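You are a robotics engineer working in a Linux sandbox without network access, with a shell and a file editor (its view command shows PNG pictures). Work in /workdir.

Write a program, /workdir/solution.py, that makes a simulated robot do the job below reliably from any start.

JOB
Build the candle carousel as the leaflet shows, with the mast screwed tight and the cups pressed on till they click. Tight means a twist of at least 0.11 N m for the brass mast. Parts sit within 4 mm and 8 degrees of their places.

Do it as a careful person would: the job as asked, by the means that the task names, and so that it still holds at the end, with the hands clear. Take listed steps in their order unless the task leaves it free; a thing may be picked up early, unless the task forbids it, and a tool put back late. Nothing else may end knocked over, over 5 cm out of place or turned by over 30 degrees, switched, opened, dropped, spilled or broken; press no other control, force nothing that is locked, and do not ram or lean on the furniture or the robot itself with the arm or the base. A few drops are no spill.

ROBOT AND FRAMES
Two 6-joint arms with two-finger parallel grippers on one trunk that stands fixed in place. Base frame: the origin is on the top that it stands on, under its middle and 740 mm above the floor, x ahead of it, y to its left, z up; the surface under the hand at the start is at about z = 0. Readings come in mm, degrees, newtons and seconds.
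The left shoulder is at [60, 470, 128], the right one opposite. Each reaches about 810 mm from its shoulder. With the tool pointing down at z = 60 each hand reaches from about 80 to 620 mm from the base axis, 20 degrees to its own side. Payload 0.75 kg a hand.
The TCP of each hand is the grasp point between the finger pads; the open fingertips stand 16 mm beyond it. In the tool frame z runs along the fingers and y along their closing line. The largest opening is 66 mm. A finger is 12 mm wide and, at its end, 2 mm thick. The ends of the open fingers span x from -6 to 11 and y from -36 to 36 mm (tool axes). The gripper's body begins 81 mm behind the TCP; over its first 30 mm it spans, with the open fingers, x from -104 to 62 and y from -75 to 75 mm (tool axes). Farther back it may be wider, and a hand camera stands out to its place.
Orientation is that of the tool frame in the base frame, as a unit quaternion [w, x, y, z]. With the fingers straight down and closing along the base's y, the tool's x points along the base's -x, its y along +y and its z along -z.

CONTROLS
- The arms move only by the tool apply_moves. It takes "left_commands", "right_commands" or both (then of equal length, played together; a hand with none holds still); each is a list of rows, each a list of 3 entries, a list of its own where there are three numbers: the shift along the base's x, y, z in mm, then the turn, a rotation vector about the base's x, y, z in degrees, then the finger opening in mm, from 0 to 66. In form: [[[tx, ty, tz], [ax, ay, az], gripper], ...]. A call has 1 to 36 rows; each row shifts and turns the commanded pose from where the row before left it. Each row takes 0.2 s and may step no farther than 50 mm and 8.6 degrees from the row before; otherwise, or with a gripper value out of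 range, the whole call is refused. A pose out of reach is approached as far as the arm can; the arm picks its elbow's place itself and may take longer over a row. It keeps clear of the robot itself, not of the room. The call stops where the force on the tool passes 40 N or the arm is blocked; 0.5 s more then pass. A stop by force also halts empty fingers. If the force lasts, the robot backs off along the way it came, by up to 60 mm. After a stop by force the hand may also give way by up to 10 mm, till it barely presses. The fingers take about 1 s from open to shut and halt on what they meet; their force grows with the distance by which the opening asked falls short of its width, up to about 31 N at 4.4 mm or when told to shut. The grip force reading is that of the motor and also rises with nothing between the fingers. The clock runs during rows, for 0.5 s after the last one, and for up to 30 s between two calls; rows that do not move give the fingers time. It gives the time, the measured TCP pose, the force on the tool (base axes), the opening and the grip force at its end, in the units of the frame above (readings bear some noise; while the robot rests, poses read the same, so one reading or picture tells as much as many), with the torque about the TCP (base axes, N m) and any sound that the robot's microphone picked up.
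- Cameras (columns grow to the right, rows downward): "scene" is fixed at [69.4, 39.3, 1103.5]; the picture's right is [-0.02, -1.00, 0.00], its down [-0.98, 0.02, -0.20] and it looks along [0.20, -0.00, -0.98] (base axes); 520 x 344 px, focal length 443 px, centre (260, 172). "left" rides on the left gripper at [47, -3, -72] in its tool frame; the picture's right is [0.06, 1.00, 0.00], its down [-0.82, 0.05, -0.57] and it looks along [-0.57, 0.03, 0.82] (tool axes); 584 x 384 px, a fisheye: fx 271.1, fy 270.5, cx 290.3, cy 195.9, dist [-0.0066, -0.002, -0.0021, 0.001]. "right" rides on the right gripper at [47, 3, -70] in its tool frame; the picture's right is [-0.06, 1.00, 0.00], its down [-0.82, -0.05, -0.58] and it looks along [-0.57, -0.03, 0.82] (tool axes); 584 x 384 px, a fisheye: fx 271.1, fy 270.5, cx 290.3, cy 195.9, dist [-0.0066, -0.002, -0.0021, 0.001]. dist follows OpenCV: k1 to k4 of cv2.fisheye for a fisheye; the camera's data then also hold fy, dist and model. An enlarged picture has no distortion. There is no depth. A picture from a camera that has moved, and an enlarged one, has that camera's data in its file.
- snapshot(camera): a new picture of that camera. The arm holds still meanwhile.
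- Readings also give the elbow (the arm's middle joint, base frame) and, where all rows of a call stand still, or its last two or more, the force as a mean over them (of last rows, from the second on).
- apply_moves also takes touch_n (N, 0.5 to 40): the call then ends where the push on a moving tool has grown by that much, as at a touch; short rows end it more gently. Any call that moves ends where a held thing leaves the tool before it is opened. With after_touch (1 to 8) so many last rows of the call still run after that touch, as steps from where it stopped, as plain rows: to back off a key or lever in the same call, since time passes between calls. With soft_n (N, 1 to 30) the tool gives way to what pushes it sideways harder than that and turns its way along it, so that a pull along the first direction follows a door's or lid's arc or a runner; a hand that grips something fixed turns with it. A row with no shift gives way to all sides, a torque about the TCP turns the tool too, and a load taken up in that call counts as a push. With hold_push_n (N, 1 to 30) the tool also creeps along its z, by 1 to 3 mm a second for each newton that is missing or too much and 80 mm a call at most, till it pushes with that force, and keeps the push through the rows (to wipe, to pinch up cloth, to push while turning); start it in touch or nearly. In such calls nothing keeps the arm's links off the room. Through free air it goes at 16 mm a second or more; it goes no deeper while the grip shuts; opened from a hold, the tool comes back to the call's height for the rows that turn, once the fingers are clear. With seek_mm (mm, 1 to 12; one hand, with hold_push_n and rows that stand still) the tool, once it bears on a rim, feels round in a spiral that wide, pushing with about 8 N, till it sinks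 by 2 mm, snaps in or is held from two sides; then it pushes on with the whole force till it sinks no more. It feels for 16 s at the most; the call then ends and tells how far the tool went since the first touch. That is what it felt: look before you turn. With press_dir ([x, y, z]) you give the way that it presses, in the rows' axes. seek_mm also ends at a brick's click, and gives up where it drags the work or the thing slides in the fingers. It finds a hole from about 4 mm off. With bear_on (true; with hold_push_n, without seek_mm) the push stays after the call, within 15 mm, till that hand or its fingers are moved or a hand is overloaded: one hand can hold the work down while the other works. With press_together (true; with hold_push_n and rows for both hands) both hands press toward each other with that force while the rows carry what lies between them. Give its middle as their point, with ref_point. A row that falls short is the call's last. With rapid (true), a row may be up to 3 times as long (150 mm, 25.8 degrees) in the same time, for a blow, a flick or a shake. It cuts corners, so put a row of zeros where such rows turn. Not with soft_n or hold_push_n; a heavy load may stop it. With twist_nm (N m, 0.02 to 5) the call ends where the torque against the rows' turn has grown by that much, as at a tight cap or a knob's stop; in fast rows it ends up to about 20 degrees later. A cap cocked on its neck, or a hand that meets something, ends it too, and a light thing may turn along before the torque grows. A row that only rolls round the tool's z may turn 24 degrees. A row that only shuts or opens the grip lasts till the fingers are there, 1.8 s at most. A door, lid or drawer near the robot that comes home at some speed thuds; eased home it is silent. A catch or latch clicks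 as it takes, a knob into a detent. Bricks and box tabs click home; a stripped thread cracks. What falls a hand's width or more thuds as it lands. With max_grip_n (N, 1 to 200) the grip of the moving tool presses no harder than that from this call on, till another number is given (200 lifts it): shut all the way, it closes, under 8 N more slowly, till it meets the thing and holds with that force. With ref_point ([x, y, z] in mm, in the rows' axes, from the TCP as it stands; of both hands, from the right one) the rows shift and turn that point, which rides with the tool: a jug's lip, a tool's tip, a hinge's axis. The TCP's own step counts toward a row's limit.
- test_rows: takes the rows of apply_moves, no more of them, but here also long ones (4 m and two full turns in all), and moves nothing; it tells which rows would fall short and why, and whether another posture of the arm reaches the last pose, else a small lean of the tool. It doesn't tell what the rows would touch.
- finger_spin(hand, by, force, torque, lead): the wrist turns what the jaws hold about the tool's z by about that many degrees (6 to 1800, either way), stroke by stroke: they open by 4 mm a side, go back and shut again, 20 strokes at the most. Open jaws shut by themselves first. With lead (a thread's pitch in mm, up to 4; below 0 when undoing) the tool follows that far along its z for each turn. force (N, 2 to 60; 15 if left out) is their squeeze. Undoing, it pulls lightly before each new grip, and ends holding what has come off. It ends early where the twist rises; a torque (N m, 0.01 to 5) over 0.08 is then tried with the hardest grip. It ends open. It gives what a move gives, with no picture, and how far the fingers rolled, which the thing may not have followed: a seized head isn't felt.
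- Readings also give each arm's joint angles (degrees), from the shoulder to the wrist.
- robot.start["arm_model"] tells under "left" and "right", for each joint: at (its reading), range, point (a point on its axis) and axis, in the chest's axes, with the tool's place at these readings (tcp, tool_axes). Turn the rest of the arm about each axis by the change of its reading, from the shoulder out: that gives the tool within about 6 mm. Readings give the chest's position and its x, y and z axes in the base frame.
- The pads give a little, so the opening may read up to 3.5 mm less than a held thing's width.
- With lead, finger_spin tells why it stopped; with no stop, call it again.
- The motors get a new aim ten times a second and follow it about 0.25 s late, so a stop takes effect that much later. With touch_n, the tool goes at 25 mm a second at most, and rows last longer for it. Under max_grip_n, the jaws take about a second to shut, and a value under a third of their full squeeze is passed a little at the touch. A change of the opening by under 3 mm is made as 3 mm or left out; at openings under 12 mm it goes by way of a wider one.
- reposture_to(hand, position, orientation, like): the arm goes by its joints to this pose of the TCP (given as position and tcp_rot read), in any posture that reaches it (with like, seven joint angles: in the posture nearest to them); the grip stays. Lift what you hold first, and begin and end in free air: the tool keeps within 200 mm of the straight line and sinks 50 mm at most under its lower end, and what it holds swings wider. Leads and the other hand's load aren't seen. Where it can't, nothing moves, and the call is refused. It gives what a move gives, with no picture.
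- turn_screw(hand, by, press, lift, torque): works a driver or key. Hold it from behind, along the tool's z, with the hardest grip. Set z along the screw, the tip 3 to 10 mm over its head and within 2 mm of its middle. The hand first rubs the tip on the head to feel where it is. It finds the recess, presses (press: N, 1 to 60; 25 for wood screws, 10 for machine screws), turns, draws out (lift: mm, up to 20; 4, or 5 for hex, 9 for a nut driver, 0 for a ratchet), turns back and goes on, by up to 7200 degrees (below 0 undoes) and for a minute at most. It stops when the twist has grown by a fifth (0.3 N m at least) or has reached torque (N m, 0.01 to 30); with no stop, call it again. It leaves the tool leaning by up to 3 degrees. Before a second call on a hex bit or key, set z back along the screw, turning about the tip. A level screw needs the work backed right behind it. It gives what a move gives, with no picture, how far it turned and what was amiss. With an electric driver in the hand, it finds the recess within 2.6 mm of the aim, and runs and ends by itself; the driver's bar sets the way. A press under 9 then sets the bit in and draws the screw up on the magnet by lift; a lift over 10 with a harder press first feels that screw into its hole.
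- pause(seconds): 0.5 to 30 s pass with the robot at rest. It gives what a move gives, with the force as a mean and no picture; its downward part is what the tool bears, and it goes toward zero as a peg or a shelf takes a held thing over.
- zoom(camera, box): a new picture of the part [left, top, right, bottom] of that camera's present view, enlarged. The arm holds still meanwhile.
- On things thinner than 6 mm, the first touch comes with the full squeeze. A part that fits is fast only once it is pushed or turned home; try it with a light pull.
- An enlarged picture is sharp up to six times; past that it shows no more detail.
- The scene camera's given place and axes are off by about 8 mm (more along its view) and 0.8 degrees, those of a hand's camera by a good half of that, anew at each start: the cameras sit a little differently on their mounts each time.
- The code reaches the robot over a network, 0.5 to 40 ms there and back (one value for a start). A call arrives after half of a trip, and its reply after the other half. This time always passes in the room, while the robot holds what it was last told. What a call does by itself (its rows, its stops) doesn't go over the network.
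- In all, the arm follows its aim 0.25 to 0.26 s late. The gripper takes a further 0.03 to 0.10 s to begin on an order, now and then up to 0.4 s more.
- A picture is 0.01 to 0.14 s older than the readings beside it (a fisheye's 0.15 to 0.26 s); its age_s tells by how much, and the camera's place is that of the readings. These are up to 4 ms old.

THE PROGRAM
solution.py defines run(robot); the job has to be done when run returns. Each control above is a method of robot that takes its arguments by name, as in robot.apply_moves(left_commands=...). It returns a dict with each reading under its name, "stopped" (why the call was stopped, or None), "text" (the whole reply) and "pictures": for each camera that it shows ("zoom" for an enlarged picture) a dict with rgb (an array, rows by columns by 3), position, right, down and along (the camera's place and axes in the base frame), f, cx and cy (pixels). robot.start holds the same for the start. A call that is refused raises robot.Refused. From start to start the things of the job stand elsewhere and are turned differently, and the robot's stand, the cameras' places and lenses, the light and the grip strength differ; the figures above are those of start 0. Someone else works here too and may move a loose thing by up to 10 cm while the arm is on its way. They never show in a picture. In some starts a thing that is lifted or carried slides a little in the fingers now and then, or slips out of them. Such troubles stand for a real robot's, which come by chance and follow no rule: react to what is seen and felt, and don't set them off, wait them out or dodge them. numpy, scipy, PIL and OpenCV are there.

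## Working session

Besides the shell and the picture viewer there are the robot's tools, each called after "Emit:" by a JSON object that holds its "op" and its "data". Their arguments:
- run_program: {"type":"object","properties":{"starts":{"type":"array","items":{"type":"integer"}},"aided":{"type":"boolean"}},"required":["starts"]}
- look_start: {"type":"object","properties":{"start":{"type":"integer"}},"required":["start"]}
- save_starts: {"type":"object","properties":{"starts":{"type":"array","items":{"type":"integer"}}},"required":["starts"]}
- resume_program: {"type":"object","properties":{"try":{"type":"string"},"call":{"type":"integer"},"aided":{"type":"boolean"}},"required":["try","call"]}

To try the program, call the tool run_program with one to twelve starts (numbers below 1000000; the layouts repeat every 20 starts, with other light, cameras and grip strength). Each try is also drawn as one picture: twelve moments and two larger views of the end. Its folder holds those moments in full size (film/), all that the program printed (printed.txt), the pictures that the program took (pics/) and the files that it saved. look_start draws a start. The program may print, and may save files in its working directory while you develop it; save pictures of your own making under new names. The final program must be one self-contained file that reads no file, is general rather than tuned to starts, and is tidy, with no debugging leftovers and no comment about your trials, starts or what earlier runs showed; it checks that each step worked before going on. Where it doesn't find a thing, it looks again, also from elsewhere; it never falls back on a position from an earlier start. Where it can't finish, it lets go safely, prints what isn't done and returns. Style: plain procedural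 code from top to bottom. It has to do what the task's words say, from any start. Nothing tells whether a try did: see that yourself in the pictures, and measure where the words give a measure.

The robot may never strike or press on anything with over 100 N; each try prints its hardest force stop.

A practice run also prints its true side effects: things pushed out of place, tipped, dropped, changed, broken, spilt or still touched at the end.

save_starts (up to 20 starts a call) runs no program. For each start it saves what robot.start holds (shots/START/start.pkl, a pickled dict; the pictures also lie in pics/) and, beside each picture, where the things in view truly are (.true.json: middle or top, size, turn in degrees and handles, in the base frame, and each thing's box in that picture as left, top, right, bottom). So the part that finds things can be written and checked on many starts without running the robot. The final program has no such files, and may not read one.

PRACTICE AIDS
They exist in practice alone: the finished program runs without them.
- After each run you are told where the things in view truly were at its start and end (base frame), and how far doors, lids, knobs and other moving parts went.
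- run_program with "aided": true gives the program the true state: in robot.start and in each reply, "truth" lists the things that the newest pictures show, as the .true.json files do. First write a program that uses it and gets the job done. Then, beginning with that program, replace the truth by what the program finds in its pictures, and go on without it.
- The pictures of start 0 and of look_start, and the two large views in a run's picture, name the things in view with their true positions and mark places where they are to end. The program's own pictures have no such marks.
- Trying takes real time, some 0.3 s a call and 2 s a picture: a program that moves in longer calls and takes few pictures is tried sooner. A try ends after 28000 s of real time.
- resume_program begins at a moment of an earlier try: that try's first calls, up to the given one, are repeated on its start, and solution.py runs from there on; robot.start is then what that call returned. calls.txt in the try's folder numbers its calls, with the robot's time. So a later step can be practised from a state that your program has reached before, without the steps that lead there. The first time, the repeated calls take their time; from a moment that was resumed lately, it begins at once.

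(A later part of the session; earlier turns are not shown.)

```bash
cd /workdir; python3 dev/sum.py 36 | cut -c1-190
```

```text
== 036_start1 Not done: the star is not on the fan wheel; not begun: nothing 840 end: real 1665 clock 1217.1
    confirm T
   118 > set_down (left [231.2 -38.4 7.9 0. 0. 0. ])
   122 EXP drop mast [258.2 30.2 76. ] [([258.0, 30.0, 84.0], 0)]
   122 holds LOST open 0.0
   122 holds LOST open 0.0
   124 > find_again (mast)
    confirm FT
   375 !! apply_moves ['heard: thud']
   377 EXP drop cup 3 [ 386. -308.3 152.3] [([400.0, -39.0, 38.0], 0), ([385.0, -309.0, 24.0], 0), ([329.0, 0.0, 38.0], 0)]
   373 > insert (right base [-23.6 -40.8 14 hovers 0 FAILED
   377 holds LOST open 0.0
   377 holds LOST open 0.0
   379 > find_again (cup 3)
    confirm FT
   443 !! apply_moves ['stopped in row 5 (right hand): the held thing left the tool']
   443 holds LOST open 0.0
   443 holds LOST open 0.0
   443 < pick False
   443 holds LOST open 0.0
   443 holds LOST open 0.0
   445 > find_again (cup 3)
    confirm T
   462 !! apply_moves ['stopped in row 5 (right hand): the held thing left the tool']
   462 holds LOST open 0.0
   462 holds LOST open 0.0
   462 < pick False
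   462 holds LOST open 0.0
   462 holds LOST open 0.0
   464 > find_again (cup 3)
    confirm T
   602 EXP drop candle 3 [ 406.5 -206.4 64.3] [([329.0, 0.0, 72.0], 0), ([357.0, -209.0, 15.0], 90), ([400.0, -39.0, 72.0], 0)]
   598 > insert (right cup 3 [ 0. 0. 11.] 0 hovers 0 FAILED
   602 holds LOST open 0.0
   602 holds LOST open 0.0
   604 > find_again (candle 3)
    confirm FT
   652 > pick (right candle 3 90 0)
   671 sight #179 cup 3 0.00 d[0. 0. 0.] tilt 0.0 at [332. -80.2 22.6] [331, -81, 38] y-163 t0 z23
   671 > find_carousel (left)
   683 sight #183 cup 3 0.00 d[0. 0. 0.] tilt 0.0 at [332. -80.2 22.6] [331, -81, 38] y-163 t0 z23
   687 sight #185 cup 3 0.00 d[0. 0. 0.] tilt 0.0 at [332. -80.2 22.6] [331, -81, 38] y-163 t0 z23
   716 !! apply_moves ['heard: thud']
   718 EXP drop fan [354.4 41. 241.9] [([357.0, 45.0, 43.0], 18)]
   714 > insert (left mast [ 0. 0. 128.] 0) hovers 0 FAILED
   718 holds LOST open 0.0
   718 holds LOST open 0.0
   720 > find_again (fan)
    confirm FT
   829 !! apply_moves ['heard: thud']
   831 EXP drop star [308.1 96. 154. ] [([308.0, 94.0, 39.0], 0)]
   827 > insert (left fan [ 0. 0. 26.] 0) hovers 0 FAILED
   831 holds LOST open 0.0
   831 holds LOST open 0.0
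   833 > find_again (star)
    confirm T
   839 travel FAILED left [ 355.4 -49.8 117.3 -116.4 -136.8 -0.9]
   839 < pick False
   839 travel FAILED left [ 355.4 -49.8 117.3 -116.4 -136.8 -0.9]
   839 < pick False
   839 travel FAILED left [ 355.4 -49.8 117.3 -116.4 -136.8 -0.9]
   839 < pick False
   839 travel FAILED left [ 355.4 -49.8 117.3 -116.4 -136.8 -0.9]
   839 < pick False
   839 travel FAILED left [ 355.4 -49.8 117.3 -116.4 -136.8 -0.9]
   839 < pick False
   839 travel FAILED left [ 355.4 -49.8 117.3 -116.4 -136.8 -0.9]
   839 < pick False
   839 travel FAILED left [ 355.4 -49.8 117.3 -116.4 -136.8 -0.9]
   839 < pick False
   839 travel FAILED left [ 355.4 -49.8 117.3 -116.4 -136.8 -0.9]
   839 < pick False
   839 < fetch None
   FINAL 10 wheel [0, 1] t0 z171 | star [-45, 134] t0 z39 y-85 | base [0, 0] t0 z21 y-89
== 036_start3 The carousel is built. 911 end: real 1784 clock 1252.8
    confirm T
   120 EXP drop mast [309.8 114.8 69.1] [([311.0, 114.0, 84.0], 0)]
   116 > insert (left base [ 0. 0. 14.4] 0) hovers 0 FAILED
   120 holds LOST open 0.0
   120 holds LOST open 0.0
   122 > find_again (mast)
    confirm FT
   182 > insert (left base [ 0. 0. 14.4] 0) hovers 2 
   288 sight #74 cup 1 0.26 d[ 4.4 -4.8 -1.3] tilt 6.0 at [242.9 40.7 10.2] [217, -39, 24] y74 t0 z9
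   289 > find_again (cup 1)
    confirm FT
   336 < pick False
   350 !! apply_moves ['heard: thud', 'stopped in row 8 (right hand): the held thing left the tool']
   350 travel FAILED right [ 405.1 4.8 87.3 -124.4 72.5 58.3]
   349 > insert (right base [47.1 0. 14.2]  hovers 0 FAILED
   350 holds LOST open 0.0
   350 holds LOST open 0.0
   352 > find_again (cup 1)
    confirm T
   368 !! apply_moves ['stopped in row 5 (right hand): the held thing left the tool']
   368 holds LOST open 0.0
   368 holds LOST open 0.0
   368 < pick False
   368 holds LOST open 0.0
   368 holds LOST open 0.0
   370 > find_again (cup 1)
    confirm T
   516 !! apply_moves ['heard: thud']
   518 EXP drop candle 3 [ 381.9 -133.2 244.1] [([425.0, -140.0, 53.0], 0), ([425.0, -190.0, 53.0], 0), ([342.0, -158.0, 15.0], 90)]
   514 > insert (right cup 3 [ 0. 0. 11.] 0 hovers 0 FAILED
   518 holds LOST open 0.0
   518 holds LOST open 0.0
   520 > find_again (candle 3)
    confirm FT
   625 sight #167 cup 1 0.00 d[0. 0. 0.] tilt 0.0 at [332.6 51.5 23.8] [331, 51, 38] y-22 t0 z23
   625 > find_carousel (right)
   635 sight #171 cup 1 0.26 d[ 8.1 -0.1 0.2] tilt 0.0 at [340.6 51.4 23.9] [331, 51, 38] y-22 t0 z23
   651 > pick (right candle 3 80 0)
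   669 sight_load #181 0.87 d[ 5.3 1.5 -1.1] turn 5.9 tilt 5.6 open 11.6 [329, -29, 113] y93 t6 z75
   670 sight #182 cup 2 0.00 d[0. 0. 0.] tilt 0.0 at [330.9 -28.9 23.7] [330, -30, 38] y174 t0 z23
   670 > find_carousel (left)
   682 sight #186 cup 2 0.00 d[0. 0. 0.] tilt 0.0 at [330.9 -28.9 23.7] [330, -30, 38] y174 t0 z23
   751 EXP drop star [267.3 238.1 70.1] [([307.0, 246.0, 23.0], 108)]
   747 > insert (left fan [ 0. 0. 26.] 0) hovers 0 FAILED
   751 holds LOST open 0.0
   751 holds LOST open 0.0
   753 > find_again (star)
    confirm FT
   800 > pick (left star 110 0)
   818 sight #227 fan 0.00 d[0. 0. 0.] tilt 0.2 at [354.4 11.5 151.7] [354, 11, 171] y179 t0 z151
   818 > find_carousel (right)
   851 < sits False
   FINAL 9 wheel [0, 0] t0 z171 | star [1, 0] t0 z207 y-91
== 036_start9 The carousel is built. 892 end: real 1738 clock 1298.5
    confirm TT
   127 EXP drop mast [252.6 132.3 63.2] [([253.0, 130.0, 84.0], 0)]
   123 > insert (left base [ 0. 0. 14.4] 0) hovers 0 FAILED
   127 holds LOST open 0.0
   127 holds LOST open 0.0
   129 > find_again (mast)
    confirm FT
   474 !! apply_moves ['heard: thud']
   476 EXP drop candle 3 [ 340.7 -118.7 229.3] [([282.0, 50.0, 72.0], 0), ([375.0, -190.0, 53.0], 0), ([312.0, -159.0, 15.0], 90)]
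   472 > insert (right cup 2 [ 0. 0. 11.] 1 hovers 0 FAILED
   476 holds LOST open 0.0
   476 holds LOST open 0.0
   478 > find_again (candle 3)
    confirm FT
   565 > pick (right candle 3 -70 -180)
   658 !! apply_moves ['heard: thud']
   660 EXP drop star [196.8 141.8 169.2] [([142.0, 114.0, 14.0], 90)]
   656 > insert (left fan [ 0. 0. 26.] -180 hovers 0 FAILED
   660 holds LOST open 0.0
   660 holds LOST open 0.0
   662 > find_again (star)
    confirm FT
   711 > pick (left star 90 0)
   730 sight #194 fan 0.00 d[0. 0. 0.] tilt 0.4 at [306.3 14.6 153. ] [305, 11, 171] y-45 t0 z151
   730 > find_carousel (right)
   737 !! apply_moves ['heard: thud', 'stopped in row 11 (left hand): the held thing left the tool']
   737 travel FAILED left [297.4 19.7 267.8 25.1 88.4 -21.6]
   726 > insert (left fan [ 0. 0. 26.] -30) hovers 0 FAILED
   737 holds LOST open 0.0
   737 holds LOST open 0.0
   739 > find_again (star)
    confirm FT
   789 > pick (left star 100 0)
   803 sight_load #215 0.64 d[-2.7 6.3 -0.5] turn 8.9 tilt 87.4 open 43.6 [349, 133, 56] y121 t89 z50
   808 sight #217 fan 0.00 d[0. 0. 0.] tilt 0.4 at [306.3 14.6 153. ] [305, 11, 171] y-45 t0 z151
   808 > find_carousel (right)
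   819 sight #221 fan 0.40 d[ 7.5 -15.3 2.4] tilt 2.9 at [313.9 -0.8 155.4] [305, 11, 171] y-45 t0 z151
   843 < sits False
   FINAL 9 wheel [0, 0] t0 z171 | star [0, 0] t0 z207 y-90
== 036_start10 Not done: not all candles are in their cups; not begun: fan, star 521 end: real 1009 clock 685.0
    confirm T
   114 > insert (left base [ 0. 0. 14.4] 0) hovers 2 
   217 sight #53 mast 0.85 d[-8.4 -3.6 1.5] tilt 0.4 at [343.8 58.2 23.1] [342, 58, 98] y-86 t0 z23
   238 sight #54 base 0.89 d[-13. -2.7 0.1] tilt 0.0 at [342.6 57.5 8.4] [342, 58, 21] y-101 t0 z9
   380 !! apply_moves ['heard: thud']
   382 EXP drop candle 1 [355.2 73.1 210.7] [([332.0, 77.0, 29.0], 90), ([425.0, -140.0, 53.0], 0), ([425.0, -190.0, 53.0], 0)]
   378 > insert (left cup 1 [ 0. 0. 11.] 0) hovers 0 FAILED
   382 holds LOST open 0.0
   382 holds LOST open 0.0
   384 > find_again (candle 1)
    confirm FT
   489 sight #124 cup 2 0.00 d[0. 0. 0.] tilt 0.0 at [389.3 50.4 23.3] [388, 51, 38] y-138 t0 z23
   489 > find_carousel (left)
   520 < fetch None
   FINAL 11 candle [-10, 18] t90 z29 | wheel [118, 304] t0 z29 | star [-77, 241] t0 z43 y-90 | base [0, 0] t0 z21 y-100
== 036_start12 Not done: the star is not on the fan wheel; not begun: nothing 815 end: real 1627 clock 1203.5
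    confirm TT
   121 EXP drop mast [258.1 131.5 60.7] [([255.0, 127.0, 84.0], 0)]
   117 > insert (left base [ 0. 0. 14.4] 0) hovers 0 FAILED
   121 holds LOST open 0.0
   121 holds LOST open 0.0
   123 > find_again (mast)
    confirm FT
   302 EXP drop cup 2 [ 174.4 -206.1 57.9] [([300.0, -194.0, 24.0], 0), ([172.0, -206.0, 24.0], 0), ([185.0, -45.0, 24.0], 0)]
   298 > insert (right base [47.1 0. 14.2]  hovers 0 FAILED
   302 holds LOST open 0.0
   302 holds LOST open 0.0
   304 > find_again (cup 2)
    confirm FT
   354 sight #92 cup 2 0.18 d[2. 2.5 9.9] tilt 12.3 at [ 181.7 -204.7 20. ] [230, -285, 24] y-44 t0 z9
   355 > find_again (cup 2)
    confirm FT
   404 < pick False
   560 !! apply_moves ['heard: thud']
   562 EXP drop candle 1 [338.6 -86.4 158.4] [([332.0, -85.0, 47.0], 0), ([375.0, -190.0, 53.0], 0), ([375.0, -240.0, 53.0], 0)]
   558 > insert (left cup 1 [ 0. 0. 11.] 30 hovers 0 FAILED
   562 holds LOST open 0.0
   562 holds LOST open 0.0
   564 > find_again (candle 1)
    confirm T
   585 sight #152 cup 1 0.00 d[0. 0. 0.] tilt 0.0 at [287.4 52.6 24.6] [281, 51, 38] y77 t0 z23
   585 > find_carousel (right)
   595 sight #156 cup 1 0.54 d[-1.1 0.8 -0. ] tilt 0.0 at [286.3 53.4 24.6] [281, 51, 38] y77 t0 z23
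   659 sight #173 candle 1 0.89 d[17.9 5.5 -0.8] tilt 3.6 at [345.2 6.6 10.9] [352, 10, 72] y-89 t0 z34
   659 < pick False
   672 sight #175 candle 1 0.30 d[-0.8 1.2 -1.5] tilt 5.1 at [345.8 4.6 9.7] [352, 10, 72] y-89 t0 z34
   673 > find_again (candle 1)
    confirm T
   678 < pick False
   683 sight #177 candle 1 0.41 d[ 15.9 -12.3 0.2] tilt 3.1 at [351.3 14.6 12.2] [352, 11, 72] y-88 t1 z34
   684 > find_again (candle 1)
    confirm T
   687 < pick False
   691 sight #179 candle 1 0.88 d[12.1 14.6 -0.5] tilt 3.1 at [338.4 21.1 11.2] [351, 10, 72] y-89 t0 z34
   691 < pick False
   696 sight #180 candle 1 0.81 d[19.1 7.6 0.7] tilt 0.6 at [357.5 28.6 11.9] [351, 10, 72] y-89 t0 z35
   696 < pick False
   700 sight #181 candle 1 0.75 d[ 0.2 -15.3 5.1] tilt 1.3 at [357.8 13.3 17. ] [351, 11, 72] y-88 t0 z34
   700 < pick False
   719 sight_load #186 0.57 d[-8.2 6. 5.7] turn 9.0 tilt 9.2 open 11.6 [349, 10, 112] y-90 t0 z74
   723 sight_load #188 0.51 d[-0.9 -1.6 3.7] turn 3.6 tilt 3.5 open 11.6 [283, -28, 140] y-173 t9 z102
   728 sight_load #191 0.63 d[-2.9 -5.6 3.3] turn 5.5 tilt 5.5 open 11.6 [278, -33, 110] y-173 t6 z72
   736 sight_load #193 0.86 d[-0.3 -0.3 7.6] turn 0.3 tilt 0.1 open 11.6 [281, -28, 91] y-173 t0 z53
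   719 > insert (right cup 3 [ 0. 0. 11.] - hovers 2 
   806 !! apply_moves ['heard: thud']
   808 EXP drop star [250.3 81. 192. ] [([223.0, 64.0, 21.0], 83)]
   804 > insert (left fan [ 0. 0. 26.] -180 hovers 0 FAILED
   808 holds LOST open 0.0
   808 holds LOST open 0.0
   810 > find_again (star)
    confirm T
   815 travel FAILED right [246.9 65. 93.8 21.5 121.5 -11.3]
   815 < pick False
   815 travel FAILED right [246.9 65. 93.8 21.5 121.5 -11.3]
   815 < pick False
   815 travel FAILED right [246.9 65. 93.8 21.5 121.5 -11.3]
   815 < pick False
   815 travel FAILED right [246.9 65. 93.8 21.5 121.5 -11.3]
   815 < pick False
   815 travel FAILED right [246.9 65. 93.8 21.5 121.5 -11.3]
   815 < pick False
   815 travel FAILED right [246.9 65. 93.8 21.5 121.5 -11.3]
   815 < pick False
   815 travel FAILED right [246.9 65. 93.8 21.5 121.5 -11.3]
   815 < pick False
   815 travel FAILED right [246.9 65. 93.8 21.5 121.5 -11.3]
   815 < pick False
   815 < fetch None
   FINAL 10 candle [28, -96] t0 z47 | wheel [0, 1] t0 z171 | star [-81, 53] t83 z21 y-173 | base [0, 0] t0 z21 y-90
== 036_start13 Not done: not all candles are in their cups; not begun: fan, star 479 end: real 1108 clock 714.9
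    confirm T
   343 !! apply_moves ['heard: thud']
   345 EXP drop candle 1 [ 350.3 -105.6 123.4] [([390.0, -86.0, 15.0], 90), ([375.0, -190.0, 53.0], 0), ([375.0, -240.0, 53.0], 0)]
   341 > insert (left cup 1 [ 0. 0. 11.] 15 hovers 0 FAILED
   345 holds LOST open 0.0
   345 holds LOST open 0.0
   347 > find_again (candle 1)
    confirm FT
   413 sight #110 cup 1 0.00 d[0. 0. 0.] tilt 0.0 at [284.8 48.9 23.2] [281, 52, 38] y-90 t0 z23
   413 > find_carousel (right)
   422 sight_load #113 0.83 d[ 4.7 -2.5 -1.1] turn 4.7 tilt 4.0 open 11.6 [282, 48, 107] y-81 t4 z69
   478 > pick (right candle 1 70 0)
   478 travel FAILED right [ 430.6 -80.2 73. 20.7 -157.4 3.9]
   478 < pick False
   478 > pick (right candle 1 70 0)
   478 travel FAILED right [ 430.6 -80.2 73. 20.7 -157.4 3.9]
   478 < pick False
   478 > pick (right candle 1 70 0)
   478 travel FAILED right [ 430.6 -80.2 73. 20.7 -157.4 3.9]
   478 < pick False
   478 > pick (right candle 1 70 0)
   478 travel FAILED right [ 430.6 -80.2 73. 20.7 -157.4 3.9]
   478 < pick False
   478 > pick (right candle 1 70 0)
   478 travel FAILED right [ 430.6 -80.2 73. 20.7 -157.4 3.9]
   478 < pick False
   478 > pick (right candle 1 70 0)
   478 travel FAILED right [ 430.6 -80.2 73. 20.7 -157.4 3.9]
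   478 < pick False
   478 > pick (right candle 1 70 0)
   478 travel FAILED right [ 430.6 -80.2 73. 20.7 -157.4 3.9]
   478 < pick False
   478 > pick (right candle 1 70 0)
   478 travel FAILED right [ 430.6 -80.2 73. 20.7 -157.4 3.9]
   478 < pick False
   478 < fetch None
   FINAL 9 candle [85, -97] t90 z15 | wheel [0, 313] t0 z29 | star [-90, 239] t0 z43 y-90
== 036_start14 Not done: the mast is not screwed tight; not begun: cup, candle, fan, star 167 end: real 409 clock 266.8
    confirm T
   118 !! apply_moves ['heard: thud']
   118 EXP drop mast [322.9 129.5 80.9] [([-194.0, 251.0, -729.0], 91)]
   114 > insert (left base [ 0. 0. 14.4] 0) hovers 0 FAILED
   118 holds LOST open 0.0
   118 holds LOST open 0.0
   120 > find_again (mast)
    confirm FT
   166 < fetch None
   FINAL 10 candle [425.0, -90.0, 53.0] t0 z53 | candle [425.0, -140.0, 53.0] t0 z53 | candle [425.0, -190.0, 53.0] t0 z53 | wheel [458.0, 361.0, 29.0] t0 z29 | star [265.0, 300.0, 43.0] t0 
== 036_start16 Not done: not all candles are in their cups; not begun: fan, star 459 end: real 1043 clock 694.6
    confirm T
   362 !! apply_moves ['heard: thud']
   364 EXP drop candle 1 [331.5 -75.7 170.7] [([326.0, -73.0, 47.0], 0), ([375.0, -190.0, 53.0], 0), ([375.0, -240.0, 53.0], 0)]
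   360 > insert (left cup 3 [ 0. 0. 11.] -3 hovers 0 FAILED
   364 holds LOST open 0.0
   364 holds LOST open 0.0
   366 > find_again (candle 1)
    confirm T
   389 sight #96 cup 3 0.00 d[0. 0. 0.] tilt 0.0 at [285.9 50.6 23.7] [281, 51, 38] y39 t0 z23
   389 > find_carousel (right)
   458 sight #117 candle 1 0.61 d[ 6.7 10.7 0.3] tilt 1.1 at [314.3 22.8 19.1] [352, 10, 72] y-91 t0 z34
   458 < pick False
   458 travel FAILED left [ 308.2 6.1 131.3 -101.5 127.7 16.3]
   458 < pick False
   458 travel FAILED left [ 308.2 6.1 131.3 -101.5 127.7 16.3]
   458 < pick False
   458 travel FAILED left [ 308.2 6.1 131.3 -101.5 127.7 16.3]
   458 < pick False
   458 travel FAILED left [ 308.2 6.1 131.3 -101.5 127.7 16.3]
   458 < pick False
   458 travel FAILED left [ 308.2 6.1 131.3 -101.5 127.7 16.3]
   458 < pick False
   458 travel FAILED left [ 308.2 6.1 131.3 -101.5 127.7 16.3]
   458 < pick False
   458 travel FAILED left [ 308.2 6.1 131.3 -101.5 127.7 16.3]
   458 < pick False
   458 < fetch None
   FINAL 9 candle [22, -83] t0 z47 | wheel [13, 334] t0 z29 | star [-89, 240] t0 z43 y-90
```

```bash
cd /workdir; wc src/*; cat src/45_search* src/47_start*
```

```text
   83   253  2158 src/00_head.py
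   64   355  2640 src/10_kin.py
  126   720  5630 src/20_move.py
  260  1924 14275 src/30_see.py
   54   523  3198 src/35_shapes.py
  181  1144  8356 src/38_plan.py
   61   330  3086 src/40_calib.py
  169  1162  8509 src/45_search.py
   55   328  2679 src/47_start.py
  159  1054  8311 src/50_handle.py
  456  2304 19324 src/60_steps.py
 1668 10097 78166 total
# ---------------------------------------------------------------- searching the table

CELL = 4.0
GRID = np.stack(np.meshgrid(np.arange(60, 600, CELL), np.arange(-520, 520, CELL), indexing="ij"), -1)
BRASS, RED, WOOD, WAX, MAT, SEEN = range(6)
COLOUR = {"base": RED, "mast": BRASS, "cup": BRASS, "candle": WAX, "fan": BRASS, "star": RED, "block": WOOD, "rack": WOOD}
HOLDER = {"candle": "rack", "star": "block"}
# for a part on its side: its middle's distance from the foot and height over the mat, and the turn that is easily mistaken
LYING = {"mast": (75, 10.3, 180), "candle": (38, 6.4, 180), "star": (36, 4.85, 72)}
INVENTORY = ["fan", "mast", "rack", "block", "star", "candle 1", "candle 2", "candle 3", "cup 1", "cup 2", "cup 3"]
SURE = 1.3  # a find that scores less gets a close look
SURVEY = [(360, 40), (190, 40), (190, 180), (190, 320), (360, 320), (360, 180)]


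def ramp(value, low, high):
    return np.clip((value - low) / (high - low), 0, 1)


def tints(view):
    """For each pixel, how much it looks like each material, and whether it shows the room and not the black hand."""
    if "tints" not in view:
        red, green, blue = np.log(cv2.GaussianBlur(view["image"], (0, 0), 0.7) + 8).transpose(2, 0, 1)
        warm, yellow = red - green, green - blue
        greenish = (warm < -0.03) & (yellow > 0.03) & (green > 3.9)
        warm, yellow = [tone - np.median(np.r_[tone[greenish], [usual] * 500]) for tone, usual in ((warm, -0.2), (yellow, 0.18))]
        brass, scarlet, mat = ramp(yellow, 0.25, 0.52), ramp(warm, 0.6, 0.9), ramp(warm, 0.2, 0.1)
        seen = np.maximum(ramp(green, 3.6, 4.0), np.maximum(brass, scarlet))
        rest, tan = (1 - brass) * (1 - scarlet) * (1 - mat) * seen, ramp(yellow, 0.07, 0.16)
        view["tints"] = np.dstack([brass, scarlet, rest * tan, rest * (1 - tan), mat * seen * (1 - brass), seen]).astype(np.float32)
    return view["tints"]


def layer(views, height):
    """A map of the level at this height: for each cell, the share of the views that show each material there."""
    points, total = np.dstack([GRID, np.full(GRID.shape[:2], height)]), 0
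    for view in views:
        way = points - view["pose"][:3, 3]
        weight = unit(way)[..., 2:] ** 2 * (way[..., 2:] < 0)
        total = total + weight * cv2.remap(tints(view), project(view, points).astype(np.float32), None, cv2.INTER_LINEAR)
    return (total / (total[..., SEEN:] + 0.15)).astype(np.float32)


def smooth(values, size):
    return cv2.GaussianBlur(values, (0, 0), size / CELL)


def find_base(views):
    """The place where a red disc of the base's size lies on the green mat, if there is one."""
    seen = layer(views, 20.0)
    radius = CELL * np.hypot(*np.mgrid[-28:29, -28:29])
    disc, round_it = [(ring / ring.sum()).astype(np.float32) for ring in (radius < 70, (radius > 84) & (radius < 110))]
    score = cv2.filter2D(seen[..., RED], -1, disc - round_it) * cv2.filter2D(seen[..., MAT], -1, round_it)
    best = np.unravel_index(score.argmax(), score.shape)
    return frame([*GRID[best], 20.0 - BASE_TOP + 2]) if score[best] > 0.12 else None


def lies(kind, pose):
    return kind in LYING and pose[2, 2] < 0.6


def stances(kind, lying):
    """The ways in which a thing may stand or lie on the mat, over the origin."""
    if lying:
        middle, height, _ = LYING[kind]
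        return [frame((floor_level() + height) * UP, about(2, spin) @ about(1, 90)) @ frame(-middle * UP) for spin in range(0, 360, 15)]
    spins = {"fan": range(0, 45, 9), "star": range(0, 180, 30), "block": range(0, 90, 30), "rack": range(0, 180, 15)}
    raised = {"star": 4, "candle": 6}.get(kind, 0)
    return [frame((floor_level() + raised) * UP, about(2, spin)) for spin in spins.get(kind, [0])]


def likely_places(views, kind, poses, count):
    """Free places at which the views show the kind's colour all over its body, and less of it round about."""
    layers, scores = {}, []
    for pose in poses:
        body, score = balls_of(kind, pose), 0
        for x, y, z, _ in body:
            level = 6 * round(z / 6)
            if level not in layers:
                layers[level] = layer(views, level)[..., COLOUR[kind]]
            score = score + np.roll(layers[level], (-round(x / CELL), -round(y / CELL)), (0, 1)) / len(body)
        scores.append(smooth(score, 2) - 0.7 * smooth(score, 2.5 * body[:, 3].max()))
    score, which = np.max(scores, axis=0), np.argmax(scores, axis=0)
    score[GRID[..., 0] > THINGS["base"]["pose"][0, 3] + 145] = 0
    for name, thing in THINGS.items():
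        for x, y, _, radius in balls_of(thing["kind"], pose_of(name)):
            near = np.linalg.norm(GRID - [x, y], axis=2) < radius + 6
            score[near] *= 1.1 if HOLDER.get(kind) == thing["kind"] else COLOUR[thing["kind"]] != COLOUR[kind]
    places = []
    while len(places) < count and score.max() > 0.12:
        best = np.unravel_index(score.argmax(), score.shape)
        places.append((score[best], np.r_[GRID[best], 0], poses[which[best]]))
        score[np.linalg.norm(GRID - GRID[best], axis=2) < 22] = 0
    return places


def named(kind):
    return [name for name, thing in THINGS.items() if thing["kind"] == kind]


def search(views, kind, lying):
    """Poses at which one more thing of this kind may be, each with how sure colour and outline make that."""
    poses, found = stances(kind, lying), []
    for score, place, stance in likely_places(views, kind, poses, 3):
        pose = moved(stance, place)
        middle = balls_of(kind, pose)[:, :3].mean(0)
        pixels = [project(view, middle) for view in views]
        near = [view for view, (x, y) in zip(views, pixels) if in_picture(view, np.array([x, y]), 20)
                and tints(view)[int(y) - 12:int(y) + 13, int(x) - 12:int(x) + 13, SEEN].mean() > 0.8]
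        near = sorted(near, key=lambda view: np.linalg.norm(view["pose"][:3, 3] - middle))[:4]
        if near:
            tilt = 12 if lying or kind in ("cup", "fan") else 1
            guesses = [pose] + [moved(other, place) for other in poses if kind != "rack"]
            prior = (frame(place + floor_level() * UP), pose, [12, 12, 0.5 * tilt, tilt, tilt, 60])
            pose, support = locate(near, SHAPES[kind], guesses, 12, prior, screens_near(middle, near), 0.5, 2)
            found.append((score + support, pose))
    return found


def is_another(name, pose):
    """Whether this is the place of another known thing of the same kind."""
    kind = THINGS[name]["kind"]
    return any(gap_between(balls_of(kind, pose), balls_of(kind, pose_of(other))) < -3 for other in named(kind) if other != name)


def missing():
    return [name for name in INVENTORY if name not in THINGS]


def keep_over_missing():
    """Raises the level that travelling hands stay above to the top of whatever hasn't been found."""
    RUN["floor"] = max([35.0] + [z + radius + 24 for name in missing() for _, _, z, radius in BALLS[name.split()[0]]])


def enter(name, views, fallen):
    """Enters the thing at the likeliest place that is beyond doubt or that a close look confirms."""
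    kind = name.split()[0]
    found = search(views, kind, False) + (search(views, kind, True) if fallen and kind in LYING else [])
    for sure, pose in sorted(found, key=lambda one: -one[0])[:4]:
        keep_over_missing()
        THINGS[name] = {"kind": kind, "pose": pose, "built": False}
        if sure > 0.65 and not is_another(name, pose):
            if not fallen and sure > (0.95 if kind in HOLDER.values() else SURE) or confirm(name):
                return
        del THINGS[name]


def overviews(attempt):
    """Yields views of the whole table from both hands, from other sides with each attempt."""
    for hand, (x, y) in itertools.product(sorted(HANDS, key=parked), SURVEY):
        poses = viewpoints(hand, [x, SIDE[hand] * y, 10], (-10, 0, 15), [370 - 25 * attempt])
        poses.sort(key=lambda pose: -ease(hand, solve(hand, pose)))
        if poses and look_from(hand, poses[5 * attempt % len(poses)]):
            yield snapshot(hand)


def survey(fallen):
    """Looks over the whole table with both hands and enters the missing things, which may have fallen."""
    views = []
    for attempt in range(3):
        if not set(missing()) - set(HOLDER.values()):
            break
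        keep_over_missing()
        views += overviews(attempt)
        RUN.setdefault("mat", layer(views, floor_level())[..., MAT])
        for name in missing():
            enter(name, views, fallen or attempt > 0)
    keep_over_missing()


# ---------------------------------------------------------------- getting ready

def sight_base(hand, rough):
    """A close look at the base: the view, the base's pose in it and the support."""
    pose = THINGS["base"]["pose"]
    if rough:
        pose = find_base([snapshot(hand)])
        if pose is None:
            return None, None, 0.0
    view = close_up(hand, carry(pose, [80 * heading(a) + 10 * UP for a in range(0, 360, 30)]), 24 if rough else 14)
    spins = sorted(range(-56, 60, 8), key=abs) if rough else (0, -4, 4)
    guesses = [pose @ frame(height * UP, about(2, spin)) for spin in spins for height in (0, -10, 10)]
    return view, *locate([view], BASE, guesses, 30, (pose, pose, [20, 20, 20, 4, 4, 40 if rough else 5]), screens_for(view, "base"))


def calibrate_arm(hand):
    """Sights the base from postures that differ as much as the room allows."""
    sights, tried = ARM[hand]["sights"], []
    while len(sights) < 7 and len(tried) < 12:
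        poses = viewpoints(hand, carry(THINGS["base"]["pose"], BASE_TOP * UP), (0, 15, 30, 42), (285, 345))
        postures = np.array([solve(hand, pose) for pose in poses]).reshape(-1, 6)
        novelty = [min([np.linalg.norm((q - other) / [20, 20, 20, 35, 25, 70]) for other in tried] + [1.8])
                   + min(ease(hand, q), 20) / 25 - abs(q[5]) / 400 for q in postures]
        if not poses:
            break
        tried.append(postures[np.argmax(novelty)])
        if look_from(hand, poses[np.argmax(novelty)]):
            view, pose, support = sight_base(hand, not sights)
            if support > 0.6:
                if not any(ARM[either]["sights"] for either in HANDS):
                    THINGS["base"]["pose"] = pose
                spin = azimuth_of(pose[:3, 0]) - azimuth_of(THINGS["base"]["pose"][:3, 0])
                sights.append((view["joints"], inverse(view["pose"]) @ pose @ frame(axes=about(2, -120 * round(spin / 120)))))
                adjust()
    return len(sights) >= 3


def calibrate():
    """Finds the base and calibrates both arms by it. Tells whether that worked."""
    for hand in HANDS:
        start_arm(hand)
    for hand in sorted(HANDS, key=lambda hand: -abs(read_pose(hand)[1, 3])):
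        park(hand)
    for hand in HANDS:
        if not find_mount(hand) and look_from(hand, viewpoint(hand, [250, 250 * SIDE[hand], 0], 0, 0, 370)):
            find_mount(hand)
    pose = find_base([snapshot(hand) for hand in HANDS])
    if pose is None:
        pose = find_base(list(overviews(0)))
    if pose is None:
        return False
    THINGS["base"] = {"kind": "base", "pose": pose, "built": True}
    return all(calibrate_arm(hand) for hand in HANDS)
```

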